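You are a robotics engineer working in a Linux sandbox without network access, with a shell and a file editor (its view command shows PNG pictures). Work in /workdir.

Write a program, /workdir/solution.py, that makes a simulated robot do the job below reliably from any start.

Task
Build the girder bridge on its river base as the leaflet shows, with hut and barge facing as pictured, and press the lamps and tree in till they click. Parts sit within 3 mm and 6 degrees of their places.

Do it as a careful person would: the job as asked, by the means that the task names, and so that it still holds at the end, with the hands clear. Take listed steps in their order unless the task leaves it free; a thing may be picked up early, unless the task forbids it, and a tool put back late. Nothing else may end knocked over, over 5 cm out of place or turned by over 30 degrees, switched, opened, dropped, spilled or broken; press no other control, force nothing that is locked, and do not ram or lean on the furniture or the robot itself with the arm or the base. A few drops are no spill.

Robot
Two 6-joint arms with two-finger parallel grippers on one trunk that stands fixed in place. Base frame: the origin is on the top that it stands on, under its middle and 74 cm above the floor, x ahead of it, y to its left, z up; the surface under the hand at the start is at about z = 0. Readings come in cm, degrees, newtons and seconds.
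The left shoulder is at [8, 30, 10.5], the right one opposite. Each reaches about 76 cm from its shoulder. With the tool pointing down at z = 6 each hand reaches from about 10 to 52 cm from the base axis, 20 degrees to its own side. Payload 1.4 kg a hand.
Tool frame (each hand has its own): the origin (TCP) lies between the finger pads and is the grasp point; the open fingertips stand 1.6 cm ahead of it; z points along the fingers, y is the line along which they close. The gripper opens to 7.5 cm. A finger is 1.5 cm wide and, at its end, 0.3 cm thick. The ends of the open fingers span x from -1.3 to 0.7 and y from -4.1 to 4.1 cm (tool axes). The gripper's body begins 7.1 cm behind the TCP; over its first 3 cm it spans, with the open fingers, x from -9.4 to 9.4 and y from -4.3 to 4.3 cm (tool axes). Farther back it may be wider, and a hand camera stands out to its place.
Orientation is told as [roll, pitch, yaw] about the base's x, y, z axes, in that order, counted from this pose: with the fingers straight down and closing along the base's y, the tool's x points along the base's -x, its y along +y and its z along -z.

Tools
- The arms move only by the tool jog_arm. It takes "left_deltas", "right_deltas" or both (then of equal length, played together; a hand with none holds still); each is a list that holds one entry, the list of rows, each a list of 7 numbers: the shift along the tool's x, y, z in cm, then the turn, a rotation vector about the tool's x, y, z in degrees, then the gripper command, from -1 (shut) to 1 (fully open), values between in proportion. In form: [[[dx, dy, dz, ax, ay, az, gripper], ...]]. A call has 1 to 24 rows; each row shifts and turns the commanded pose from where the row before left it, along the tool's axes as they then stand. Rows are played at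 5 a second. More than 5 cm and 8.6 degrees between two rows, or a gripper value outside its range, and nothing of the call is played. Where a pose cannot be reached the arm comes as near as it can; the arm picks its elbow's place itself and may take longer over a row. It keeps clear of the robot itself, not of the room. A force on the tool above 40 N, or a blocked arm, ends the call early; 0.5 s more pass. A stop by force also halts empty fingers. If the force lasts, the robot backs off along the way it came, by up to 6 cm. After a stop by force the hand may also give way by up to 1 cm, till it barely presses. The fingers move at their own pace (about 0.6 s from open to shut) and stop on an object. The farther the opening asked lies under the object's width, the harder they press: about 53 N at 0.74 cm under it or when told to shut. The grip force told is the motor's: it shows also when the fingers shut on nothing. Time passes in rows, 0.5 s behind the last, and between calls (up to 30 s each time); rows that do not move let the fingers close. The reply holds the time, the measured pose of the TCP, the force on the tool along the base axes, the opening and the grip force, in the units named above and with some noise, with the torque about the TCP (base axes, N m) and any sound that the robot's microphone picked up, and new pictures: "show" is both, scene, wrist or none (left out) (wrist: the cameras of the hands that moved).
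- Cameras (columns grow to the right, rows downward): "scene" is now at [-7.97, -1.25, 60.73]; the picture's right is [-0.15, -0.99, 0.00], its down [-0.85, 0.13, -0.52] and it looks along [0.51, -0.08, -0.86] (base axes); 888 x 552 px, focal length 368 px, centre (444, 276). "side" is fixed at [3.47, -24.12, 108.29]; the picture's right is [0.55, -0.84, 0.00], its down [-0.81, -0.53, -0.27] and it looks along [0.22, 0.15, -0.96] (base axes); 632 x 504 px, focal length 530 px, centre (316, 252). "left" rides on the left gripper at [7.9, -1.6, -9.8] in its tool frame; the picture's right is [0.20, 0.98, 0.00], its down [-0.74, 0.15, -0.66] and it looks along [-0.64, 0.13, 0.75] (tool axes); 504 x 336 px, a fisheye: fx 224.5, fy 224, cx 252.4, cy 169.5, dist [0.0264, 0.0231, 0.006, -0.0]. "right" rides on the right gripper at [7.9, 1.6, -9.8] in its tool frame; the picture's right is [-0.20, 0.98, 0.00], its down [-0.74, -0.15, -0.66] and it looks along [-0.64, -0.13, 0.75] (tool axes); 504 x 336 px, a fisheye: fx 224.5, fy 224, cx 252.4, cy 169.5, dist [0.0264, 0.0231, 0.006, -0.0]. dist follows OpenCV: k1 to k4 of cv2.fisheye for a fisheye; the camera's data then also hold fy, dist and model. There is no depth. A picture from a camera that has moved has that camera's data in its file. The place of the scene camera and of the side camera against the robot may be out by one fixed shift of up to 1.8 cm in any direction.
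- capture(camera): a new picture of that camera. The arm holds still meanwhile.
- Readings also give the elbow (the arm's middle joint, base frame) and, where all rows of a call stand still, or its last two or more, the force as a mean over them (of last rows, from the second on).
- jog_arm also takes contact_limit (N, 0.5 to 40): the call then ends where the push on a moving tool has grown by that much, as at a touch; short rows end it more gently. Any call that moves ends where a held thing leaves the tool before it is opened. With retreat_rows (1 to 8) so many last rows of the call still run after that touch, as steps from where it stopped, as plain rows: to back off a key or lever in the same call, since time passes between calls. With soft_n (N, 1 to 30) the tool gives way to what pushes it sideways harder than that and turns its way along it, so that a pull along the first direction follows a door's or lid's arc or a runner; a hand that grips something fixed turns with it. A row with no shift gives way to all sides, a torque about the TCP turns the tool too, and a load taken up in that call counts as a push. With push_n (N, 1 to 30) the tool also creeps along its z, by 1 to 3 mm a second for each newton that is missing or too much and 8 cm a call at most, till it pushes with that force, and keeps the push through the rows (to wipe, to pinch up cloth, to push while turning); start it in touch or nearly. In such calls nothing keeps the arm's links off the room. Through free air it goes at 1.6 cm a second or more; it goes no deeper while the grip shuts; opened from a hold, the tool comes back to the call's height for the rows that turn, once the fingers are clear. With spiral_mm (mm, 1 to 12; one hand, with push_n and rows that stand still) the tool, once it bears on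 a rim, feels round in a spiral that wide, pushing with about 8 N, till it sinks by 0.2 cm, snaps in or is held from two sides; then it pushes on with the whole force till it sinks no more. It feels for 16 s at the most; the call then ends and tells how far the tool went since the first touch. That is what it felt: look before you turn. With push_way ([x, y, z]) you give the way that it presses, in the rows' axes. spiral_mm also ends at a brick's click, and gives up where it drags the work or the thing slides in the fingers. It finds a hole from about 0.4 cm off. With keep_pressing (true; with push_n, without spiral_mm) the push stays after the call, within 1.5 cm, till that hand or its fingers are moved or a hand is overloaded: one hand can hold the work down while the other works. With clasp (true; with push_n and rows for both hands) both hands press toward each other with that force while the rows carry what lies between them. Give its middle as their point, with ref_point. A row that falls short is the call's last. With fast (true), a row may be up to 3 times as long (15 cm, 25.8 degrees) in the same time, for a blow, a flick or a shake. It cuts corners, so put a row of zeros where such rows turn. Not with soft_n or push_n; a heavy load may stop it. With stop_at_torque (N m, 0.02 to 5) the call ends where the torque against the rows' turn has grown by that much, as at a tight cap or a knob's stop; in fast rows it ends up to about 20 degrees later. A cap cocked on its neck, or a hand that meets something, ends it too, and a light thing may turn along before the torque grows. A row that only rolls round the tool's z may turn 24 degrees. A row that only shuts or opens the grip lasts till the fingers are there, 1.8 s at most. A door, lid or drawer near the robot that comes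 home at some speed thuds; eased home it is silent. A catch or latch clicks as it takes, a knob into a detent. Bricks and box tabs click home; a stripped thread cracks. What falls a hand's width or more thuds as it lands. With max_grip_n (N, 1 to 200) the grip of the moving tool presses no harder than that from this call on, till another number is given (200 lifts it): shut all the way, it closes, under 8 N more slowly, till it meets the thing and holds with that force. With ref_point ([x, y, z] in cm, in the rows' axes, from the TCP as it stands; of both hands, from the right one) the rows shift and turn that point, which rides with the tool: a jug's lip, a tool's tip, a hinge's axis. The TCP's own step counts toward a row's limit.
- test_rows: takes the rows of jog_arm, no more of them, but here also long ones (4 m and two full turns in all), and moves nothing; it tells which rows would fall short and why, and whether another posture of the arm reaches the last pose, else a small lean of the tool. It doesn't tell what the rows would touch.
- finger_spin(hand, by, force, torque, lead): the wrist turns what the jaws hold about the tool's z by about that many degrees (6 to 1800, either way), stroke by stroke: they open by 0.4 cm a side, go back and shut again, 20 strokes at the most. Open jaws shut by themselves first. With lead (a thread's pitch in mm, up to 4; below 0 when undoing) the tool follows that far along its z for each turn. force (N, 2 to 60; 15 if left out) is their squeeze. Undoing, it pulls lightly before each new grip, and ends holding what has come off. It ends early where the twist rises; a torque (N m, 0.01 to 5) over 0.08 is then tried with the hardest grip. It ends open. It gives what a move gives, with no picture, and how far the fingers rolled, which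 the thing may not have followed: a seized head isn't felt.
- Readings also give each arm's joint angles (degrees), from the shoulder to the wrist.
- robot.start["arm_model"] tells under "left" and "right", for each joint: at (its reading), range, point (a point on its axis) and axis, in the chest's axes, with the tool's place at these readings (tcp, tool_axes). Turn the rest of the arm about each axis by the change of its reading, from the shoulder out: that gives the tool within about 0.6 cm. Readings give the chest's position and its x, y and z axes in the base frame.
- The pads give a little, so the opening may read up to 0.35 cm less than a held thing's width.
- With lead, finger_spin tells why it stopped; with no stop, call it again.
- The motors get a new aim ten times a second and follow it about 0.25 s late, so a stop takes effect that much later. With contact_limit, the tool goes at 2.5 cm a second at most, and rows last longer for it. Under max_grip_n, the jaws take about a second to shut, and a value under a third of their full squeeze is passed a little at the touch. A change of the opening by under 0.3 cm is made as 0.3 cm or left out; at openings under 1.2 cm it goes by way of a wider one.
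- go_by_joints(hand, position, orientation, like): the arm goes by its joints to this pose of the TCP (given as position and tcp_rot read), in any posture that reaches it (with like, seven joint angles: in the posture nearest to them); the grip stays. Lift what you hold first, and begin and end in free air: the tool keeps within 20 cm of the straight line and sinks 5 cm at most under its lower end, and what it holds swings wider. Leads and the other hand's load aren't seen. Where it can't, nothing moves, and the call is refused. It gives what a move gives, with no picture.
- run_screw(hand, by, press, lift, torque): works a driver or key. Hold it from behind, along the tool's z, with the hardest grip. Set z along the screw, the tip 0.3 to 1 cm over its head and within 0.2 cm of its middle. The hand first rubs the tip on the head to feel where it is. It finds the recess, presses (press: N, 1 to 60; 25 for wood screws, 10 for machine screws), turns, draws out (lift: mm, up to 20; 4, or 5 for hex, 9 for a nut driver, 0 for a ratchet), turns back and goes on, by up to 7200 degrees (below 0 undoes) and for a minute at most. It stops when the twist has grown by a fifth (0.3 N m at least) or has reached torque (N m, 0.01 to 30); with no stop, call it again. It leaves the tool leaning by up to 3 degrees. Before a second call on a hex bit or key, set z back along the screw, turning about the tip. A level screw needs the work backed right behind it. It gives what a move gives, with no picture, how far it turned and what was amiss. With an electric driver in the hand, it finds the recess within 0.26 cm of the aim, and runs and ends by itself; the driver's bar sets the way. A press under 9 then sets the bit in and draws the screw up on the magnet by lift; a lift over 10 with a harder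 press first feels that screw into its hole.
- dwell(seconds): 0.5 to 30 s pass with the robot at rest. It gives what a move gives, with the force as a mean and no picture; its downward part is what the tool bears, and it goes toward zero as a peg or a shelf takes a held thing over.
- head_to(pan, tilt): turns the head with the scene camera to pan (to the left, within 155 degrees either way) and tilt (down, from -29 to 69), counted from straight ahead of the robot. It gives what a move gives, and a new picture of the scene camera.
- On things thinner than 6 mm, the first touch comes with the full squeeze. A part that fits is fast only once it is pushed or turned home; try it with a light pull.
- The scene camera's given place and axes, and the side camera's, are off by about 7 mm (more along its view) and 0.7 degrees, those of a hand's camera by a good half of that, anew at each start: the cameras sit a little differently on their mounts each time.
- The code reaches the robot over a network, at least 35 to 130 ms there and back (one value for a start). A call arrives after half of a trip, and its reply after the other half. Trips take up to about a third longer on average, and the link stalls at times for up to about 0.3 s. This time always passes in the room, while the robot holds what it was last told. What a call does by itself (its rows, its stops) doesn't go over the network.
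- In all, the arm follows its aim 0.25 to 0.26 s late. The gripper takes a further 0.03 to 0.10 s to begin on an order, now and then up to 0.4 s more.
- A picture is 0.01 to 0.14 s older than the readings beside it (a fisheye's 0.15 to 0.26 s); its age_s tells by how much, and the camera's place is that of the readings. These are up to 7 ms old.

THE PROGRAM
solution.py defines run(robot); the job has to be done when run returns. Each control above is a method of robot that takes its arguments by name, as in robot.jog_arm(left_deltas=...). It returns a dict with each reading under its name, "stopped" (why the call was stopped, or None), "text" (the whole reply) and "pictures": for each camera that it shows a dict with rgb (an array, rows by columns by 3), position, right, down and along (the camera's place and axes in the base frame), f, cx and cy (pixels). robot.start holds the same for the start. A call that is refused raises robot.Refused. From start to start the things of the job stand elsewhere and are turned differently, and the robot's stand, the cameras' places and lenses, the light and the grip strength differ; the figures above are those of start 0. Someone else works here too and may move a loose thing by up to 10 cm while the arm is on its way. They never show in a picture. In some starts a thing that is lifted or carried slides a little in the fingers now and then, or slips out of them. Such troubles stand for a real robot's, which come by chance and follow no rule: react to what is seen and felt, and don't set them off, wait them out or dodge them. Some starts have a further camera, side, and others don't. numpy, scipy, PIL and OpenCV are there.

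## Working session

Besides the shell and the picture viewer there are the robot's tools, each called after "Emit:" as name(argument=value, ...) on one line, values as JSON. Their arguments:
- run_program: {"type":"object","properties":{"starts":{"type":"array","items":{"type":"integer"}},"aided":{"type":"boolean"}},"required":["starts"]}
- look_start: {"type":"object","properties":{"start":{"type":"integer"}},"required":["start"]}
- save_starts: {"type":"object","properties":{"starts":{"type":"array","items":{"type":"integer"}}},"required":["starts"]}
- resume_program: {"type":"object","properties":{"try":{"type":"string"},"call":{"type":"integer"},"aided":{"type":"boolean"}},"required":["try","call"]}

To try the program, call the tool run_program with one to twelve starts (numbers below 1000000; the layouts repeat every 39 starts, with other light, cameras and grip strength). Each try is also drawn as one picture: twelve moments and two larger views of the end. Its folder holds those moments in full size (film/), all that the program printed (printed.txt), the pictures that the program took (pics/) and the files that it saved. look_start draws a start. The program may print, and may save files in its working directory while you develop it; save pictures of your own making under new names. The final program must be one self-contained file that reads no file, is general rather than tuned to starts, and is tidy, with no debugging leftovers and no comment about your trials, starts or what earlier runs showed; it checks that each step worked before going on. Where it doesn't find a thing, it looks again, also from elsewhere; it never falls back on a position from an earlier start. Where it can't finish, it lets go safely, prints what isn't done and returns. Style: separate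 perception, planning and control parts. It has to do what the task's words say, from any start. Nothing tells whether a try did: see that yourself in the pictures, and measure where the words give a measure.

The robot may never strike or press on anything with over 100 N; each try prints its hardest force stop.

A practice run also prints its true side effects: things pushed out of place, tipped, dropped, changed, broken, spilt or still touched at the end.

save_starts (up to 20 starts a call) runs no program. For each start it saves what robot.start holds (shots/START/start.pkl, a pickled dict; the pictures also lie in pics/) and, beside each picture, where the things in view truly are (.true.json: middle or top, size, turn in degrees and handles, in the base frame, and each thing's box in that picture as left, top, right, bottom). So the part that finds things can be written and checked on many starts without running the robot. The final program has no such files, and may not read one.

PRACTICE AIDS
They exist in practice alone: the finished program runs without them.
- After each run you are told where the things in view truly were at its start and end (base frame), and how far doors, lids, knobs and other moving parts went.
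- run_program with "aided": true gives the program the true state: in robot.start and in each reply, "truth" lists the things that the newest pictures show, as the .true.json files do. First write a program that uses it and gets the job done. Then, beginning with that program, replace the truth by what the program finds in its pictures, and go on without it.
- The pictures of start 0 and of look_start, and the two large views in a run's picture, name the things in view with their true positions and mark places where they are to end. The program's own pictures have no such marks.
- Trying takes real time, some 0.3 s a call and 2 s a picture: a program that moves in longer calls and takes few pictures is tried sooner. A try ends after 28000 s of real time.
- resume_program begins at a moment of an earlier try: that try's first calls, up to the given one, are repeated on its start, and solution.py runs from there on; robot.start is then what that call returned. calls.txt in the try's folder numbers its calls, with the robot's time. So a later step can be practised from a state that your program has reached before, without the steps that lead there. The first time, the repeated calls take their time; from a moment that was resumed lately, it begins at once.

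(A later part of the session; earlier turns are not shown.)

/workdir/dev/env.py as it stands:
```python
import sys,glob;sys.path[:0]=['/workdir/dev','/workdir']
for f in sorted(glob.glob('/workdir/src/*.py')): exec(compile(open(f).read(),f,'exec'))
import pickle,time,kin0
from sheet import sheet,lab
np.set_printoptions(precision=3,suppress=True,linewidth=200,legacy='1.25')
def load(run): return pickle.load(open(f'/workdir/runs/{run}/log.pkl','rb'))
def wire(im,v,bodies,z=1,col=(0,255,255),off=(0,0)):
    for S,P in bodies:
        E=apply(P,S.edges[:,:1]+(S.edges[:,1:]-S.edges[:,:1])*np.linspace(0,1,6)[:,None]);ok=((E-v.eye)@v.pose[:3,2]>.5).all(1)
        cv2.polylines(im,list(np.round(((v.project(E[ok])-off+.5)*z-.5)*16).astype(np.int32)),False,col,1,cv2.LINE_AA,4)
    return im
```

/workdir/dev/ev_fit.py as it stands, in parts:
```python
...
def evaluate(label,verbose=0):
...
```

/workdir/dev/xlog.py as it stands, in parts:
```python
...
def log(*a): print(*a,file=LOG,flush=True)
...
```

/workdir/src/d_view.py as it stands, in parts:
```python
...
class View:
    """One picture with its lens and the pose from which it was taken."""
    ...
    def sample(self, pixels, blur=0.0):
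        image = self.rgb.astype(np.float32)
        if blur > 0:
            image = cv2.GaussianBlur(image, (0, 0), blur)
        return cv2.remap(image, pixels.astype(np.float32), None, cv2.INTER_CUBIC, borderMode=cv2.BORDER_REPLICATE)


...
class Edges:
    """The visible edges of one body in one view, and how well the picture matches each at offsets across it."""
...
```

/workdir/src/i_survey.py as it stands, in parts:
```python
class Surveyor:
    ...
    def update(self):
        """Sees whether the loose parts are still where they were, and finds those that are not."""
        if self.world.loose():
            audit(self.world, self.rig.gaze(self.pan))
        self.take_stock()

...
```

```bash
cd /workdir/dev && cat > t39.py <<'E'
from ev_fit import *
P=dict(norm=0,floor=25,rel=.05,beta=0,gf=60,off=30)
def _compare(self, view, expected, tangent, coarseness):
        width = expected.shape[1]
        half = self.REACH + (width + 1) // 2
        across = (np.arange(2 * half) - half + 0.5) * self.step
        lines = self.pixels[:, None] + across[:, None] * self.normal[:, None]
        sideways = np.array([-1.0, 0, 1.0])[:, None, None, None] * coarseness * tangent[:, None]
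        colours = view.sample((lines + sideways).reshape(-1, 2 * half, 2), 0.55 * math.sqrt(coarseness ** 2 - 1)).reshape(3, -1, 2 * half, 3).mean(axis=0)
        if P['norm']: colours=(130+P['off'])*np.log(np.maximum(colours,0)+P['off'])
        steps = np.diff(colours @ View.OPPONENT.T, axis=1)
        taper = np.hanning(width + 4)[2:-2].astype(np.float32)
        windows = np.lib.stride_tricks.sliding_window_view
        product = np.einsum("nocw,nwc->no", windows(steps, width, axis=1), expected * taper[:, None])
        seen = windows(np.sum(steps ** 2, axis=2), width, axis=1) @ taper
        wanted = (np.sum(expected ** 2, axis=2) @ taper)[:, None]
        m=np.maximum(product / np.sqrt(wanted * (seen + P['floor'] + P['rel'] * wanted)), 0) ** 2
        if P['beta']:
            g=np.pad(self.SMOOTH[0],2);a=np.sum((windows(steps,width,axis=1)@(g*taper))**2,axis=2)/((g*g)@taper)/(seen+P['gf'])
            m=m+P['beta']*np.maximum(a**P.get('pw',1)-m,0)
        return m
Edges._compare=_compare
for a in sys.argv[1:]: P.update(eval('dict(%s)'%a));evaluate(a)
E
python t39.py norm=1 rel=.015 beta=.35 beta=.6 beta=.6,pw=2 beta=.6,gf=25,rel=.005
```

```text
norm=1 good q [0.25 0.27 0.3  0.42] bad q [0.11 0.22 0.4 ] false pass 0.058 ratio [0.28 0.57] err>.2/.5: 0.164 0.072 med 0.046
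rel=.015 good q [0.25 0.28 0.32 0.43] bad q [0.13 0.24 0.41] false pass 0.051 ratio [0.29 0.57] err>.2/.5: 0.166 0.072 med 0.044
beta=.35 good q [0.33 0.35 0.38 0.48] bad q [0.16 0.26 0.43] false pass 0.028 ratio [0.34 0.58] err>.2/.5: 0.135 0.057 med 0.037
beta=.6 good q [0.35 0.39 0.43 0.53] bad q [0.19 0.3  0.46] false pass 0.024 ratio [0.37 0.6 ] err>.2/.5: 0.131 0.057 med 0.034
beta=.6,pw=2 good q [0.32 0.35 0.39 0.49] bad q [0.16 0.27 0.45] false pass 0.029 ratio [0.33 0.58] err>.2/.5: 0.137 0.055 med 0.036
beta=.6,gf=25,rel=.005 good q [0.33 0.36 0.4  0.5 ] bad q [0.17 0.27 0.45] false pass 0.034 ratio [0.35 0.58] err>.2/.5: 0.134 0.055 med 0.036
```

```bash
cd /workdir/dev && python t39.py norm=0,beta=.6,gf=25 beta=.8,pw=2,gf=15 norm=1,off=100,beta=.7,pw=1,gf=30 beta=.9,rel=.1
```

```text
norm=0,beta=.6,gf=25 good q [0.33 0.38 0.45 0.55] bad q [0.18 0.28 0.46] false pass 0.031 ratio [0.33 0.56] err>.2/.5: 0.098 0.059 med 0.024
beta=.8,pw=2,gf=15 good q [0.33 0.37 0.45 0.55] bad q [0.17 0.27 0.47] false pass 0.035 ratio [0.32 0.54] err>.2/.5: 0.100 0.057 med 0.025
norm=1,off=100,beta=.7,pw=1,gf=30 good q [0.37 0.41 0.47 0.57] bad q [0.21 0.32 0.48] false pass 0.027 ratio [0.37 0.59] err>.2/.5: 0.120 0.067 med 0.027
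beta=.9,rel=.1 good q [0.38 0.43 0.5  0.6 ] bad q [0.24 0.34 0.52] false pass 0.028 ratio [0.4  0.61] err>.2/.5: 0.142 0.092 med 0.027
```

```bash
cd /workdir/dev && sed -n '1812,1860p;2078,2106p' ../runs/010_start13/log.txt | grep -v "fit land" | tr -s ' ' | cut -c1-200; grep "first touch" ../runs/010_start{13,0}/log.txt | sed 's/.*touch: //; s/stops.*//' | awk '{print $3,$4,$5,$6}' | tr '\n' ' '; python rl.py 10_13:228z,229z,258z,260z 10_0:348z,352z
```

```text
 1137.6 l 8 miss [-0.07 0.68 -0.62] F [-0. -0. -1.] gap 1.25
 picture 227 left cpu 154
 fit lamp q0.46 n87 [-0.27 -0.6 0.16 -0.51 0.14 -0. ]
 fit lamp q0.46 n88 [-0.47 -0.64 0.53 -0.5 -0.13 -0. ]
 fit lamp q0.46 n88 [-0.5 -0.64 0.58 -0.49 -0.16 -0. ]
 1142.3 l 19 fast miss [-0.3 -0.78 0.36] F [ 4. -1. 1.] gap 1.25
 1144.7 l 7 fast miss [-0.9 -0.12 0.77] F [1. 0. 0.] gap 1.25
 picture 228 left cpu 154
 fit lamp q0.46 n88 [-0.18 -0.04 0.07 0.1 0.11 -0. ]
 1146.3 l 4 miss [-0.85 0.68 -0.2 ] F [-1. -1. 1.] gap 1.25
 1147.5 l 1 miss [ 0.07 -0.79 -0.44] F [-0. 0. 0.] gap 1.25
 picture 229 left cpu 155
 fit lamp q0.40 n86 [ 0.01 -0.1 0.17 -0.02 -0.21 -0. ]
 fit lamp q0.40 n86 [-0.1 -0.13 0.36 -0.02 -0.35 -0. ]
 fit lamp q0.40 n86 [-0.1 -0.13 0.36 -0.01 -0.34 -0. ]
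 misfit [ 0.46 11.75 11.76] [ 0.46 -0.45 11.75] [-0.14 -0.12 -0. ]
 1149.6 l 4 miss [-0.7 1.26 0.22] F [ 0. -0. 1.] gap 1.25
 1166.8 l 0 push_n spiral_mm push_way miss F [-2. -1. 9.] gap 1.25 NOTE the left tool went since the first touch: [0.02, 0.04, 0.0]
 picture 230 left cpu 155
 fit lamp q0.37 n85 [-0.1 0.03 0.21 0.23 -0.27 0. ]
 fit lamp q0.38 n85 [-0.42 -0.01 0.75 0.27 -0.66 -0. ]
 fit lamp q0.38 n85 [-0.41 -0.01 0.74 0.27 -0.66 -0. ]
 misfit [0.23 0.8 0.82] [0.23 0.16 0.81] [-0.23 0.21 0. ]
 1168.5 l 3 miss [-0.64 -0.22 -5.81] F [-1. 0. -2.] gap 1.25
 1169.9 l 2 miss [ 2.47 -0.81 1.17] F [ 1. -0. -1.] gap 1.25
 picture 231 left cpu 155
 fit lamp q0.40 n86 [ 0.01 0.03 0.01 0.04 0. -0. ]
 misfit [ 3.73 12.16 12.22] [ 3.73 -1.63 12.19] [ 0.79 -0.39 0. ]
 1171.3 l 1 miss [-2. -0.29 0.04] F [ 1. -0. 0.] gap 1.25
 picture 232 left cpu 156
 fit lamp q0.40 n86 [ 0.06 -0.04 -0. -0.01 -0.07 -0. ]
 fit lamp q0.39 n86 [ 0.09 -0.03 -0.05 -0.01 -0.04 -0. ]
 fit lamp q0.39 n86 [ 0.09 -0.04 -0.04 -0.02 -0.05 -0. ]
 misfit [ 0.67 12.35 12.37] [-0.67 0.63 12.36] [-0.3 -0.18 0. ]
 1173.3 l 4 miss [-1.8 0.73 0.92] F [1. 0. 1.] gap 1.25
 1190.6 l 0 push_n spiral_mm push_way miss F [-1. -1. 9.] gap 1.25 NOTE the left tool went since the first touch: [0.02, 0.04, 0.0]
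 picture 233 left cpu 156
 fit lamp q0.38 n85 [ 0.02 0.02 0.03 0.03 -0.26 0. ]
 fit lamp q0.41 n86 [-0.08 -0.04 0.01 -0.04 0.06 -0. ]
 misfit [ 0.3 12.9 12.91] [ 0.16 0.3 12.9 ] [-0.1 0.08 -0. ]
 1352.9 l 4 miss [-2.65 1.23 2.75] F [ 1. -1. 10.] gap 1.25
 1362.7 l 0 push_n spiral_mm push_way miss F [-1. -1. 10.] gap 1.25 NOTE the left tool went since the first touch: [0.16, -0.01, -0.73] heard: snap stopped in row 10 (left hand): it sank and bears aga
 picture 260 left cpu 166
 fit lamp q0.37 n86 [ 0.07 0.15 0.01 0.15 -0.23 0. ]
 fit lamp q0.37 n86 [ 0.03 0.14 0.09 0.16 -0.28 0. ]
 fit lamp q0.37 n86 [ 0.03 0.14 0.09 0.16 -0.27 0. ]
 misfit [ 0.19 -0.02 0.03] [0.01 0.19 0. ] [-0.28 0.66 -0. ]
 1364.6 l 4 miss [-3.69 -1.49 -7.43] F [ 3. 0. -12.] gap 1.25
 1366.2 l 3 miss [-5.81 -2.77 -2.21] F [ 3. -1. -14.] gap 1.25
 picture 261 left cpu 166
 fit lamp q0.33 n85 [-0.18 -0.21 -0.01 -0.52 0.04 0. ]
 fit lamp q0.33 n85 [-0.24 -0.22 0.1 -0.52 -0.01 -0. ]
 fit lamp q0.33 n85 [-0.24 -0.22 0.1 -0.51 -0.02 -0. ]
 fit lamp q0.33 n85 [-0.25 -0.23 0.12 -0.52 -0.03 -0. ]
 fit lamp q0.33 n85 [-0.25 -0.22 0.12 -0.51 -0.03 -0. ]
 fit lamp q0.33 n85 [-0.25 -0.22 0.12 -0.51 -0.03 -0. ]
 fit lamp q0.33 n85 [-0.26 -0.22 0.13 -0.52 -0.03 -0. ]
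 fit lamp q0.33 n85 [-0.25 -0.22 0.11 -0.52 -0.02 -0. ]
 fit lamp q0.33 n85 [-0.25 -0.22 0.11 -0.52 -0.02 -0. ]
 misfit [3.74 9.57 9.73] [-3.73 -1.73 9.65] [-1.63 -1.73 -0. ]
 1367.9 l 1 miss [6.31 3.73 7.58] F [ 1. -0. -2.] gap 1.25 NOTE heard: pop
 picture 262 left cpu 167
0.0]    0.0]    0.0]    0.01]    0.0]    0.0]    0.0]    -0.73] heard: snap stopped 0.0]    0.0]    0.0]    0.01]    0.0]    0.0]    0.0]    0.0]    0.0]    0.0]    0.0]    -0.09] heard: snap stopped -0.01]    0.0]    0.01]    -0.01]    -0.01]    0.0]    0.0]    0.0]    0.0]    0.0]    0.0]    0.0]    0.0]    -0.1] heard: snap stopped -0.01]    -0.73] heard: snap  -0.01]    0.01]    0.89] heard: pop  0.01]    0.0]    0.0]    0.0]    0.0]    -0.01]    -0.01]    0.0]    0.0]    0.0]    0.0]    -0.73] heard: snap  0.0]    0.01]    -0.01]    0.0]    0.0]    0.01]    -0.73] heard: snap  0.01]    0.02]    -0.01]    0.0]    -0.01]    -0.01]    -0.01]    -0.01]    -0.01]    -0.01]    -0.01]    -0.01]    -0.01]    -0.01]    -0.01]    -0.01]    -0.01]    -0.01]    -0.01]    -0.01]    -0.01]    -0.01]    -0.01]    -0.01]    0.0]    -0.01]    
```

View /workdir/v/a.png

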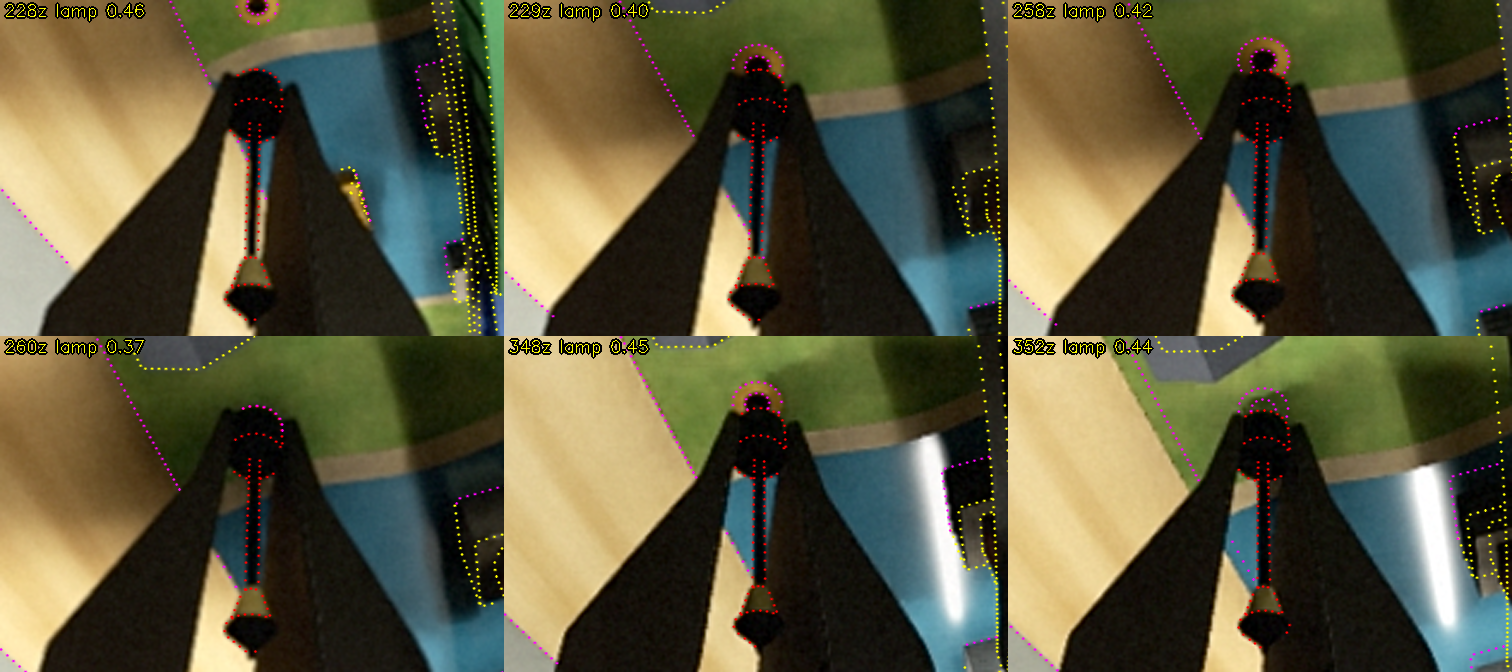

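```bash
cd /workdir && wc -l src/*.py && cat src/a_geom.py src/b_kit.py
```

```text
   253 src/a_geom.py
   267 src/b_kit.py
   155 src/c_arm.py
    76 src/c_world.py
   213 src/d_view.py
   143 src/e_track.py
   235 src/f_find.py
   475 src/g_plan.py
   126 src/h_rig.py
   110 src/i_survey.py
   140 src/j_hand.py
    96 src/k_build.py
  2289 total
"""Builds the girder bridge kit with two arms.

The file has five parts: geometry, the description of kit and robot, perception, planning and control.
Lengths are in cm and angles in radians. Poses are 4x4 matrices in the kit's frame, except for "told" poses,
which are the robot's own readings in its base frame.
"""
import functools
import itertools
import math
import os

os.environ.setdefault("OPENBLAS_NUM_THREADS", "1")

import cv2
import numpy as np
from scipy.sparse import csr_array
from scipy.sparse.csgraph import dijkstra
from scipy.spatial import ConvexHull

cv2.setNumThreads(1)
RANDOM = np.random.default_rng(0)
DEG = math.pi / 180
UP = np.array([0.0, 0.0, 1.0])
HANDS = ("left", "right")


# ======================================================================================================
# Geometry
# ======================================================================================================

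def frame(rotation=None, origin=(0, 0, 0)):
    pose = np.eye(4)
    if rotation is not None:
        pose[:3, :3] = rotation
    pose[:3, 3] = origin
    return pose


def shift(x=0.0, y=0.0, z=0.0):
    return frame(None, (x, y, z))


def turn(axis, angle):
    """Rotation about coordinate axis 0, 1 or 2 as a pose; an array of angles gives an array of poses."""
    angle = np.asarray(angle, float)
    pose = np.zeros(angle.shape + (4, 4))
    i, j = (axis + 1) % 3, (axis + 2) % 3
    pose[..., axis, axis] = pose[..., 3, 3] = 1
    pose[..., i, i] = pose[..., j, j] = np.cos(angle)
    pose[..., j, i] = np.sin(angle)
    pose[..., i, j] = -pose[..., j, i]
    return pose


def inverse(pose):
    result = np.zeros_like(pose)
    result[..., :3, :3] = np.swapaxes(pose[..., :3, :3], -1, -2)
    result[..., :3, 3:] = -result[..., :3, :3] @ pose[..., :3, 3:]
    result[..., 3, 3] = 1
    return result


def apply(pose, points):
    points = np.asarray(points, float)
    if pose.ndim == 2:
        return points @ pose[:3, :3].T + pose[:3, 3]
    return points @ np.swapaxes(pose[..., :3, :3], -1, -2) + pose[..., None, :3, 3]


def twist(vector):
    """The pose for a shift and a rotation vector, given as six numbers."""
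    return frame(cv2.Rodrigues(np.array(vector[3:], float))[0], vector[:3])


def untwist(pose):
    return np.concatenate([pose[:3, 3], cv2.Rodrigues(np.ascontiguousarray(pose[:3, :3]))[0].ravel()])


def small_twist(poses):
    """Like untwist, for one or many poses with a small turn."""
    skew = (poses - np.swapaxes(poses, -1, -2)) / 2
    return np.concatenate([poses[..., :3, 3], skew[..., (2, 0, 1), (1, 2, 0)]], axis=-1)


def adjoint(pose):
    """The matrix that takes a small twist from the pose's own axes into those in which the pose is given."""
    rotation = pose[:3, :3]
    return np.block([[rotation, np.cross(pose[:3, 3], rotation.T).T], [np.zeros((3, 3)), rotation]])


def doubt_of(shift_cm, turn_deg):
    """A covariance from standard deviations, each one number or three."""
    return np.diag(np.concatenate([np.broadcast_to(shift_cm, 3), np.broadcast_to(turn_deg, 3) * DEG]) ** 2)


def unit(vectors):
    vectors = np.asarray(vectors, float)
    return vectors / (np.linalg.norm(vectors, axis=-1, keepdims=True) + 1e-12)


def distance(first, second):
    return np.linalg.norm(np.subtract(first, second), axis=-1)


def lattice(*axes):
    return np.array(list(itertools.product(*axes)), float)


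def upright(direction):
    """The least turn that brings a direction to point straight up."""
    axis = np.cross(direction, (0, 0, 1))
    sine = np.linalg.norm(axis)
    return twist([0, 0, 0, *((axis / sine if sine > 1e-6 else np.eye(3)[0]) * math.atan2(sine, direction[2]))])


def angle_between(first, second):
    """The angle of the turn from one pose to another."""
    trace = np.sum(first[..., :3, :3] * second[..., :3, :3], axis=(-1, -2))
    return np.arccos(np.clip((trace - 1) / 2, -1, 1))


class Solid:
    """A convex piece of a thing, possibly with convex pockets cut into it and another paint on its level faces."""

    def __init__(self, points, paint, level_paint=None, pockets=()):
        self.points, self.pockets = np.asarray(points, float), list(pockets)
        hull = ConvexHull(self.points)
        equations, self.volume = hull.equations, hull.volume
        same = np.abs(equations[:, None] - equations).max(axis=2) < 1e-6
        self.planes = equations[~np.tril(same, -1).any(axis=1)]
        level = np.abs(self.planes[:, 2]) > 0.999
        self.paints = np.where(level, PAINT[level_paint or paint], PAINT[paint])
        on_plane = (np.abs(self.points @ self.planes[:, :3].T + self.planes[:, 3]) < 1e-6).astype(int)
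        self.edges = np.argwhere(np.triu(on_plane @ on_plane.T >= 2, 1))
        shared = on_plane[self.edges[:, 0]] * on_plane[self.edges[:, 1]]
        self.edge_normals = self.planes[np.argsort(-shared, axis=1)[:, :2], :3]


def block(x, y, z, paint, level_paint=None, pockets=()):
    """A box; each extent is a pair of limits or a width about zero."""
    limits = [(-e / 2, e / 2) if np.isscalar(e) else e for e in (x, y, z)]
    return Solid(lattice(*limits), paint, level_paint, pockets)


def plinth(length, width, height, paint, level_paint=None, pockets=()):
    """A box that stands on the origin, its lower edges chamfered."""
    sole = lattice(about(0, length - 0.3), about(0, width - 0.3), [0])
    body = lattice(about(0, length), about(0, width), (0.15, height))
    return Solid(np.vstack([sole, body]), paint, level_paint, pockets)


def about(middle, width):
    return middle - width / 2, middle + width / 2


def lathe(profile, paint, at=(0, 0), pockets=(), sides=12):
    """A round piece from (radius, height) pairs."""
    angles = np.arange(sides) * 2 * math.pi / sides
    swell = math.pi / sides / math.sin(math.pi / sides)
    return Solid([(at[0] + swell * r * math.cos(a), at[1] + swell * r * math.sin(a), z)
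                  for r, z in profile for a in angles], paint, None, pockets)


class Shape:
    """A rigid set of solids. For collisions it is a box for each solid, or for each storey if heights are given."""

    def __init__(self, solids, storeys=None):
        self.solids = solids
        groups = {}
        for number, solid in enumerate(solids):
            key = number if storeys is None else np.searchsorted(storeys, solid.points[:, 2].min() + 0.01)
            groups.setdefault(key, []).extend(solid.points)
        self.boxes = np.array([(np.min(points, axis=0), np.max(points, axis=0)) for points in groups.values()])
        self.pieces = solids + [pocket for solid in solids for pocket in solid.pockets]
        self.points = np.vstack([solid.points for solid in solids])
        self.low, self.high = self.points.min(axis=0), self.points.max(axis=0)
        self.centre = (self.low + self.high) / 2
        self.radius = np.linalg.norm(self.points - self.centre, axis=1).max()
        self.edges = np.vstack([piece.points[piece.edges] for piece in self.pieces])
        self.edge_normals = np.vstack([piece.edge_normals * (piece in solids) for piece in self.pieces])

    def bodies(self, pose):
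        return [(self, pose)]


class Group:
    """Several (shape, pose) pairs that are fitted to a picture as one body."""

    def __init__(self, members):
        self.members = members
        self.edges = np.vstack([apply(pose, shape.edges) for shape, pose in members])
        self.edge_normals = np.vstack([shape.edge_normals @ pose[:3, :3].T for shape, pose in members])

    def bodies(self, pose):
        return [(shape, pose @ place) for shape, place in self.members]


def skin(shape, spacing):
    """Points all over the faces of a shape's boxes."""
    points = []
    for low, high in shape.boxes:
        grid = lattice(*(np.linspace(a, b, int((b - a) / spacing) + 2) for a, b in zip(low, high)))
        points.append(grid[((grid == low) | (grid == high)).any(axis=1)])
    return np.vstack(points)


def pierce(solid, eye, rays):
    """Inverse distances at which rays (3 x n) cross the solid's planes, split into entering and leaving ones."""
    offset = solid.planes[:, :3] @ eye + solid.planes[:, 3] + 1e-9
    nearness = (solid.planes[:, :3] / -offset[:, None]).astype(np.float32) @ rays
    front = offset > 0
    return front, nearness[front], nearness[~front]


def cast(bodies, eye, rays):
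    """Follows unit rays into (shape, pose) pairs: inverse distance, body, paint and normal of what is hit."""
    count = len(rays)
    nearness, normal = np.zeros(count, np.float32), np.zeros((count, 3), np.float32)
    owner, paint = np.full(count, -1), np.zeros(count, int)
    rays = np.asarray(rays, np.float32)
    for number, (shape, pose) in enumerate(bodies):
        towards = apply(pose, shape.centre) - eye
        beyond = towards @ towards - shape.radius ** 2
        chosen = np.flatnonzero(rays @ towards.astype(np.float32) > (math.sqrt(beyond) if beyond > 0 else -1e9))
        if not len(chosen):
            continue
        local_eye = (eye - pose[:3, 3]) @ pose[:3, :3]
        local_rays = pose[:3, :3].T.astype(np.float32) @ rays[chosen].T
        for solid in shape.solids:
            front, entering, leaving = pierce(solid, local_eye, local_rays)
            if not len(entering):
                continue
            enter, leave = entering.min(axis=0), leaving.max(axis=0)
            hits = np.flatnonzero((enter > leave) & (enter > nearness[chosen]))
            if not len(hits):
                continue
            faces = entering[:, hits].argmin(axis=0)
            enter, paints = enter[hits], solid.paints[front][faces]
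            normals = (solid.planes[front, :3] @ pose[:3, :3].T)[faces]
            for pocket in solid.pockets:
                front, entering, leaving = pierce(pocket, local_eye, local_rays[:, hits])
                wall = leaving.max(axis=0)
                inside = np.flatnonzero((entering.min(axis=0, initial=1e9) >= enter) & (wall < enter))
                faces = leaving[:, inside].argmax(axis=0)
                enter[inside], paints[inside] = wall[inside], pocket.paints[~front][faces]
                normals[inside] = -(pocket.planes[~front, :3] @ pose[:3, :3].T)[faces]
            seen = (enter > leave[hits]) & (enter > nearness[chosen[hits]])
            where = chosen[hits[seen]]
            nearness[where], owner[where] = enter[seen], number
            paint[where], normal[where] = paints[seen], normals[seen]
    return nearness, owner, paint, normal


# ======================================================================================================
# The kit, the bench and the robot
# ======================================================================================================

# Each paint's colour on faces that look up and on faces that look sideways. "motley" is any colour at all.
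PAINTS = dict(
    motley=((190, 183, 170), (170, 163, 150)), table=((168, 160, 142), (60, 60, 55)),
    board=((220, 180, 110), (74, 50, 20)), beech=((170, 112, 58), (58, 27, 5)),
    grass=((140, 155, 64), (40, 55, 20)), water=((70, 125, 145), (30, 50, 60)),
    plywood=((212, 182, 132), (70, 60, 40)), black=((32, 27, 22), (11, 8, 4)),
    ring=((150, 110, 30), (100, 70, 15)), brass=((215, 165, 65), (115, 70, 12)),
    concrete=((214, 198, 176), (118, 104, 82)), granite=((112, 103, 88), (66, 57, 44)),
    stone=((190, 164, 120), (95, 75, 45)), ballast=((120, 104, 84), (60, 55, 45)),
    sleeper=((52, 38, 28), (16, 10, 6)), rail=((200, 190, 165), (70, 55, 35)),
    brick=((178, 114, 84), (70, 36, 22)), steel=((155, 143, 126), (20, 16, 8)),
    green=((58, 108, 54), (8, 30, 8)), blue=((48, 90, 162), (5, 16, 44)),
    slate=((78, 79, 83), (22, 20, 16)), planks=((222, 200, 155), (128, 104, 66)),
    yellow=((225, 175, 35), (140, 85, 8)), white=((235, 225, 210), (140, 130, 115)),
    fir=((55, 100, 45), (8, 24, 8)), bark=((80, 44, 22), (30, 12, 5)),
    glass=((200, 180, 110), (140, 114, 60)), finger=((56, 52, 48), (28, 24, 19)))
PAINT = {name: number for number, name in enumerate(PAINTS)}
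COLOURS = np.array(list(PAINTS.values()), np.float32)

# The kit's frame has its origin on the table under the middle of the river base; the bridge runs along its y.
BOARD_TOP, RACK_TOP, BASE_TOP, SOCKET, PIN = 0.92, 1.73, 2.65, 0.8, 0.7
BRIDGE_X, FRONT_X, ABUTMENT_Y, PIER_Y, SPAN, SLOT_Y, HUT_Y = 2.8, -4.5, 17.3, 5.5, 11.0, 2.35, 16.5
CABLES_Y = -48
LAMP_HOLES, TREE_HOLE = ((-4.8, 11.2), (-4.8, -11.2)), (-4.5, -16.8)
RACK_SLOTS = [shift(-16.3 + 3.8 * n, 35.2, RACK_TOP - SOCKET) @ turn(2, 90 * DEG) for n in range(6)]
HOLDER_HOLES = [shift(-16.3 + 5.5 * n, 25.5, RACK_TOP - PIN) for n in range(3)]


def river_base():
    def socket(x, y, length, width):
        return block(about(x, length + 0.09), about(y, width + 0.09), (BASE_TOP - 0.73, BASE_TOP + 0.003),
                     "black", "plywood")

    height = (BOARD_TOP, BASE_TOP)
    solids = [block(15, (9, 20), height, "black", "grass",
                    [socket(BRIDGE_X, ABUTMENT_Y, 5.6, 4.4), socket(FRONT_X, HUT_Y, 2.4, 3.4)]),
              block(15, (-20, -9), height, "black", "grass", [socket(BRIDGE_X, -ABUTMENT_Y, 5.6, 4.4)]),
              block(15, 18, height, "black", "water",
                    [socket(BRIDGE_X, y, 5.6, 3) for y in (PIER_Y, -PIER_Y)] + [socket(FRONT_X, 0, 2.2, 5.2)])]
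    for place in (*LAMP_HOLES, TREE_HOLE):
        solids += [lathe([(0.7, BASE_TOP - 0.1), (0.7, BASE_TOP + 0.01)], "ring", place),
                   lathe([(0.35, BASE_TOP - 0.1), (0.35, BASE_TOP + 0.02)], "black", place)]
    shape = Shape(solids, [])
    shore = (np.abs(shape.edges[:, 0, 1]) == 9) & (shape.edges[:, 0, 1] == shape.edges[:, 1, 1])
    shape.edges, shape.edge_normals = shape.edges[~shore], shape.edge_normals[~shore]
    return shape


BASE = river_base()
TABLE = Shape([block((-47.9, 31.8), (-150, 55.7), (-20, 0), "table")])
BOARD = Shape([block((-21, 10), 84, (-5, BOARD_TOP), "board")])
RACKS = Shape([block((-17.72, 4.08), (31, 39.4), (BOARD_TOP, RACK_TOP), "beech"),
               block((-17.72, -3.8), (24.1, 26.9), (BOARD_TOP, RACK_TOP), "beech")])
LEAFLET = Shape([block((0, 0.8), 42, (0, 30.3), "motley"), block((0.8, 4), 40, (0, 18), "motley")])
ROOM = Shape([block((32, 60), 400, (-80, 150), "motley"), block((5, 32), 400, (58, 70), "motley"),
              block((16, 31), (-150, -48), (0, 8), "motley"), block((16, 31), (-150, -54), (8, 17), "motley"),
              block((7.1, 16), (-150, -53), (0, 7.4), "motley"), block((12, 25), 42, (-5, 0.5), "motley")])
BENCH = [(BASE, np.eye(4)), (RACKS, np.eye(4)), (BOARD, np.eye(4)), (TABLE, np.eye(4)), (ROOM, np.eye(4)),
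         (LEAFLET, shift(x=10.3) @ turn(1, 22 * DEG))]


def ground_height(x, y):
    """The height of table, board, racks or river base at places in the kit's frame."""
    height = np.zeros(np.shape(x))
    for low, high in (*BOARD.boxes, *RACKS.boxes, *BASE.boxes):
        height = np.where((x > low[0]) & (x < high[0]) & (y > low[1]) & (y < high[1]), high[2], height)
    return height


def peg(x, z):
    shank = lattice(about(x, 0.6), about(0, 0.6), (z, z + 0.65))
    return Solid(np.vstack([shank, lattice(about(x, 0.32), about(0, 0.32), [z + 0.8])]), "brass")


def track(ends, sleepers, z):
    return ([block(ends, about(y, 0.12), (z + 0.17, z + 0.42), "rail") for y in (-0.875, 0.875)]
            + [block(about(x, 0.3), 2.9, (z, z + 0.17), "sleeper") for x in sleepers])


def girder(heights, paint):
    outline = [(-5.2, SOCKET), (5.2, SOCKET), *zip(np.linspace(-5.2, 5.2, len(heights)), heights)]
    return Shape([plinth(7, 0.4, SOCKET, paint), Solid([(x, y, z) for x, z in outline for y in (-0.35, 0.35)], paint)])


class Kind:
    """A sort of part, in a frame with the origin under the middle of its foot.

    turns is the number of turns about z that leave it the same. Each grip is the axis along which the fingers
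    close, the width between them, a cost, and the points where the middle of the fingertips may be.
    """

    def __init__(self, name, shape, turns, grips, depth=SOCKET, lift=2.0):
        self.lift = lift
        self.name, self.shape, self.grips, self.depth, self.round = name, shape, grips, depth, turns > 2
        self.symmetries = turn(2, np.arange(turns) * 2 * math.pi / turns)
        middles = [(solid.points.min(axis=0) + solid.points.max(axis=0)) / 2 for solid in shape.solids]
        self.mass_centre = np.average(middles, axis=0, weights=[solid.volume for solid in shape.solids])
        self.rests, self.steady_rests = [], []
        self._find_rests()

    def _find_rests(self):
        """Lists the poses in which it can lie on level ground, with its mass centre over the origin."""
        planes = ConvexHull(self.shape.points).equations
        heights = -(planes[:, :3] @ self.mass_centre + planes[:, 3])
        for down, height in sorted(zip(planes[:, :3], heights), key=lambda pair: pair[1]):
            cosines = planes[:, :3] @ down
            others = np.abs(cosines) < 0.9999
            margin = np.min((heights - height * cosines)[others] / np.sqrt(1 - cosines[others] ** 2)) / height
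            twins = self.symmetries[:, :3, :3] @ down
            if (margin > 0.22 or down[2] < -0.999) and all((twins @ r[2, :3]).min() > -0.98 for r in self.rests):
                self.rests.append(self.levelled(shift(z=height) @ upright(-down) @ shift(*-self.mass_centre)))
                self.steady_rests += self.rests[-1:] * int(margin > 0.22)

    def levelled(self, pose):
        """The same pose, but a round part that lies is spun about its axis until its y is level."""
        lying = self.round and pose[2, 2] < 0.9
        return pose @ turn(2, math.atan2(pose[2, 1], pose[2, 0])) if lying else pose

    def settled(self, pose):
        """The pose in which it comes to rest if it is lowered on to the ground, tipping over any step."""
        middle = apply(pose, self.mass_centre)
        points = apply(pose, self.shape.edges[:, :1] + np.diff(self.shape.edges, axis=1) * np.linspace(0, 1, 25)[:, None])
        points = points.reshape(-1, 3) - middle
        points = points[points[:, 2] < points[:, 2].min() + 0.8]
        tips = np.array([twist([0, 0, 0, size * math.cos(way), size * math.sin(way), 0])
                         for size in (0.4 * DEG, 2 * DEG) for way in np.arange(24) * 15 * DEG] + [np.eye(4)])
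        tipped = shift(*middle)
        on_level_ground = np.ptp(ground_height(*apply(tipped, points).T[:2])) == 0
        for _ in range(30):
            trials = shift(*middle) @ tips[-1 if on_level_ground else 0:] @ frame(tipped[:3, :3])
            x, y, z = apply(trials, points).T
            rises = (ground_height(x, y) - z).max(axis=0)
            tipped = trials[rises.argmin()]
            if rises.min() > rises[-1] - 1e-4:
                break
        return shift(z=rises.min()) @ tipped @ shift(*-middle) @ pose

    def reversed(self, pose):
        """The pose with back and front exchanged."""
        return pose @ shift(*2 * self.shape.centre[:2]) @ turn(2, math.pi)

    def nearest_twin(self, pose, other):
        """Of the poses that look the same as the first, the one that is turned most like the other."""
        if self.round:
            relative = inverse(pose) @ other
            return pose @ turn(2, math.atan2(relative[1, 0] - relative[0, 1], relative[0, 0] + relative[1, 1]))
        twins = pose @ self.symmetries
        return twins[angle_between(twins, other).argmin()]


FOOTING = Kind("footing", Shape([
    plinth(3, 5.6, 2.6, "granite", "concrete", [block(1.9, 4.3, (1.8, 2.603), "black", "granite")])]), 2,
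    [(0, 3.0, 0, [(0, 0, 2.1), (0, 0, 1.4), (0, 1.9, 2.1)]), (1, 5.6, 0.1, [(0, 0, 2.1), (0, 0, 1.3)])])
ABUTMENT = Kind("abutment", Shape([
    plinth(4.4, 5.6, 6.44, "stone"), block(4.4, 5.6, (6.44, 6.8), "concrete"), peg(1.5, 6.8),
    block((-2.2, 0.7), 5.6, (6.8, 7.83), "stone", "ballast"), *track((-2.2, 0.7), np.linspace(-1.84, 0.34, 4), 7.83),
    *(block((-2.2, 0.7), about(y, 0.5), (7.83, 8.7), "stone", "concrete") for y in (-2.55, 2.55))], [6.8]), 1,
    [(0, 4.4, 0, [(0, 0, 5.4), (0, 0, 3.8), (0, 0, 2.2), (0, 2, 5.8), (0, -2, 5.8)]),
     (1, 5.6, 0, [(0, 0, 5.8), (0, 0, 4.0), (0, 0, 2.2)]), (1, 5.6, 1, [(-0.75, 0, 8)])])
PIER = Kind("pier", Shape([
    plinth(1.8, 4.2, 4.45, "brick"), block(2.8, 5, (4.45, 5), "concrete"), peg(0.7, 5), peg(-0.7, 5)], [4.45, 5]), 2,
    [(0, 2.8, 0.1, [(0, 0, 4.2), (0, 1.2, 4.6), (0, 2, 4.6), (0, 2.4, 4.6)]), (1, 5.0, 0, [(0, 0, 4.2), (0.4, 0, 4.6)]),
     (0, 1.8, 0, [(0, 1.2, 2.4), (0, 0, 1)]), (1, 4.2, 0, [(0.3, 0, 2.3), (0, 0, 1)])])
DECK = Kind("deck", Shape([
    block(10.9, 5.8, (0, 1), "steel", None,
          [block(about(x, 0.76), 0.7, (-0.003, 1.003), "steel") for x in (-4.8, 4.8)]
          + [block(7.1, about(y, 0.5), (-0.003, 1.003), "steel") for y in (-SLOT_Y, SLOT_Y)]),
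    *track(10.9, np.linspace(-3.75, 3.75, 12), 1)], [1]), 2,
    [(1, 5.8, 0, [(x, 0, z) for x in (0, 3.5) for z in (0.95, 1.15, 0.3)]), (2, 1.42, 1, [(4.5, 0, 0.71)])],
    lift=3.0)
STRAIGHT = Kind("straight girder", girder([3, 3], "green"), 2,
                [(1, 0.7, 0, [(x, 0, 2.2) for x in (0, 2, 4.2)]), (2, 3.0, 1, [(2.5, 0.6, 1.5), (-2.5, 0.6, 1.5)])])
BOWED = Kind("bowed girder", girder(4.2 - 1.8 * np.linspace(-1, 1, 11) ** 2, "blue"), 2,
             [(1, 0.7, 0, [(0, 0, 2.9), (0, 0, 2.2), (2, 0, 2.2), (4.2, 0, 2)]), (2, 4.2, 1, [(0, 0.6, 2.1)])])
HUT = Kind("hut", Shape([
    plinth(3.4, 2.4, 0.8, "concrete"), block(3.4, 2.4, (0.8, 3.2), "planks"),
    Solid(np.vstack([lattice(about(0, 3.7), about(0, 2.7), [3.2]), lattice(about(0, 3.7), [0], [4.2])]), "slate"),
    block((-1.2, -0.3), (-1.22, -1.1), (0.8, 2.9), "sleeper"), block((0.3, 1.3), (-1.22, -1.1), (1.87, 2.8), "slate")],
    [3.2]), 1,
    [(0, 3.7, 0, [(0, 0, 3.1), (0, 0.4, 3.3), (0, -0.4, 3.3)]), (1, 2.7, 1, [(0, 0, 2.7)]),
     (0, 3.4, 0, [(0, 0, 1), (0, 0.5, 2.1), (0, -0.5, 2.1)]), (1, 2.44, 0, [(0, 0, 1), (0.9, 0, 2.1), (-0.9, 0, 2.1)])])
BARGE = Kind("barge", Shape([
    plinth(5.2, 2.2, 0.8, "black"), block((-2.6, -1), 1.6, (1.76, 3), "white"),
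    Solid(np.vstack([lattice((-2.9, 2.4), about(0, 2.2), (0.8, 1.75)), lattice([3.6], [0], (0.8, 1.75))]), "yellow"),
    block((-0.6, 2.1), 1.5, (1.7, 1.95), "black"), block((-1.1, -0.98), 1.2, (2.3, 2.7), "black")], [1.76]), 1,
    [(1, 2.2, 0, [(0, 0, 1.85), (0, 0, 2.05), (0, 0, 1.2), (-2, 0, 1.85)]),
     (0, 1.62, 0.5, [(-1.79, 0, 2.9), (-1.79, 0, 3.1)]), (2, 3.0, 1, [(-1.8, 0.3, 1.5), (-1.8, -0.3, 1.5)])])
LAMP = Kind("lamp", Shape([
    lathe([(0.2, 0), (0.33, 0.15), (0.33, PIN)], "brass"), lathe([(0.68, PIN), (0.68, 1.95)], "black"),
    lathe([(0.12, 1.95), (0.12, 6.15)], "black"), lathe([(0.18, 6.15), (0.4, 6.93)], "glass"),
    lathe([(0.46, 6.93), (0.03, 7.4)], "black")], [PIN, 1.95, 6.15]), 24,
    [(1, 1.38, 0, [(0, 0, 1.75), (0, 0, 1.95), (0.35, 0, 1.7)])], PIN)
TREE = Kind("tree", Shape([
    lathe([(0.2, 0), (0.33, 0.15), (0.33, PIN)], "brass"), lathe([(0.68, PIN), (0.68, 3.2)], "bark"),
    *(lathe([(1.59 - 0.263 * n, 3.2 + 1.07 * n), (0.02, min(5.4 + 1.07 * n, 8.35))], "fir") for n in range(4))]), 24,
    [(1, 3.22, 0.5, [(0, 0, 3.0)]), (1, 1.38, 0, [(0, 0, 1.4), (0, 0, 2.0)])], PIN)
GIRDERS = (STRAIGHT, BOWED)
KINDS = (FOOTING, ABUTMENT, PIER, DECK, STRAIGHT, BOWED, BARGE, HUT, LAMP, TREE)


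class Seat:
    """A place in the finished model: the leaflet's step, what goes there, where, and the seats that carry it."""

    def __init__(self, step, kind, name, place, yaw_deg, hosts=()):
        self.step, self.kind, self.hosts = step, kind, hosts
        self.name, self.pose = f"{name} {kind.name}".strip(), shift(*place) @ turn(2, yaw_deg * DEG)


def leaflet_seats():
    """The hut's door faces the front, and the barge's bow points to the right."""
    floor, sides = BASE_TOP - SOCKET, (("left", 1), ("right", -1))
    footings = [Seat(2, FOOTING, name, (BRIDGE_X, side * PIER_Y, floor), 90) for name, side in sides]
    abutments = [Seat(3, ABUTMENT, name, (BRIDGE_X, side * ABUTMENT_Y, floor), -90 * side) for name, side in sides]
    piers = [Seat(4, PIER, name, (BRIDGE_X, side * PIER_Y, floor + 1.8), 90, [footing])
             for (name, side), footing in zip(sides, footings)]
    bearers = [abutments[0], *piers, abutments[1]]
    seats = footings + abutments + piers
    for number, name in enumerate(("left", "middle", "right")):
        y = (1 - number) * SPAN
        deck = Seat(5, DECK, name, (BRIDGE_X, y, floor + 6.8), 90, bearers[number:number + 2])
        step, kind = (7, BOWED) if name == "middle" else (6, STRAIGHT)
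        seats += [deck] + [Seat(step, kind, f"{edge} {name}", (BRIDGE_X + x, y, floor + 7), 90, [deck])
                           for edge, x in (("rear", SLOT_Y), ("front", -SLOT_Y))]
    seats += [Seat(8, BARGE, "", (FRONT_X, 0, floor), -90), Seat(8, HUT, "", (FRONT_X, HUT_Y, floor), -90)]
    seats += [Seat(9, LAMP, name, (*hole, BASE_TOP - PIN), 0) for (name, _), hole in zip(sides, LAMP_HOLES)]
    return sorted(seats + [Seat(9, TREE, "", (*TREE_HOLE, BASE_TOP - PIN), 0)], key=lambda seat: seat.step)


SEATS = leaflet_seats()

# Sections through a finger from its tip back: z, x of its rear edge, and its inner and outer face beyond the gap.
FINGER_SECTIONS = np.array([(1.55, -0.45, 0.01, 0.27), (0.5, -1.46, 0.01, 0.48), (-1, -2.83, 0.08, 0.73),
                            (-2.1, -3.82, 0.15, 1.17), (-3.2, -4.92, 0.22, 1.64), (-4.3, -7.6, 0.6, 2.3),
                            (-4.7, -9.4, 0.7, 2.45), (-7, -9.4, 0.7, 2.45)])
FINGER_FRONT, FINGERTIP, WIDEST = 0.61, np.array([-0.1, 0, 0.75]), 7.5


def finger(side):
    rings = [[(x, side * y, z) for x in (FINGER_FRONT, rear) for y in faces] for z, rear, *faces in FINGER_SECTIONS]
    shape = Shape([Solid(front + back, "finger") for front, back in itertools.pairwise(rings)])
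    heights = shape.edges[:, :, 2]
    outline = (heights.min(axis=1) > -3.3) & ((np.ptp(heights, axis=1) > 0.1) | (heights[:, 0] > 1))
    shape.edges, shape.edge_normals = shape.edges[outline], shape.edge_normals[outline]
    return shape


def casing(*boxes):
    return Shape([block(*box, "motley") for box in boxes])


FINGERS = (finger(1), finger(-1))
LINKS = (casing(((-3.8, 5.5), 9, (-4.5, 3.5))),
         casing((6, 6.4, (3, 23)), (6.8, 9.6, (20, 29.8))),
         casing(((-8.8, 2), 9.6, (-3, 8)), ((-8.8, -3), 6.6, (8, 27.6))),
         casing(((-3, 3), 8, (-3, 3)), ((-9.6, -2), 6.4, (0, 10.6))),
         casing((6, 6, (-3.5, 8.2))),
         casing(((-9.5, 0.7), 8.6, (-8.7, -6.9)), ((-9.5, -6), 3, (-11, -8.7)), ((-2, 8), 4, (-12.4, -11))))
CAMERA = casing((2.4, 2.4, (-2.4, -0.05)))
BARRED = (casing(*(((1.5, 10.5), about(y, 22.4), (-5, 6.9)) for y in (-30, 30))), casing((9, 7.4, (-4.5, 23))))
ARM_SHAPES = (*LINKS, CAMERA, *FINGERS)
ARM_FOOT = casing((7.4, 20, (-5, 0.5)), (7.6, 7.6, (0, 6)))
TRUNK = [(casing((10.6, 10.6, (-5, 2)), (7.6, 8, (2, 11))), np.eye(4)),
         (casing((4.5, 4.5, (0, 46))), shift(z=10) @ turn(1, -19 * DEG))]
```

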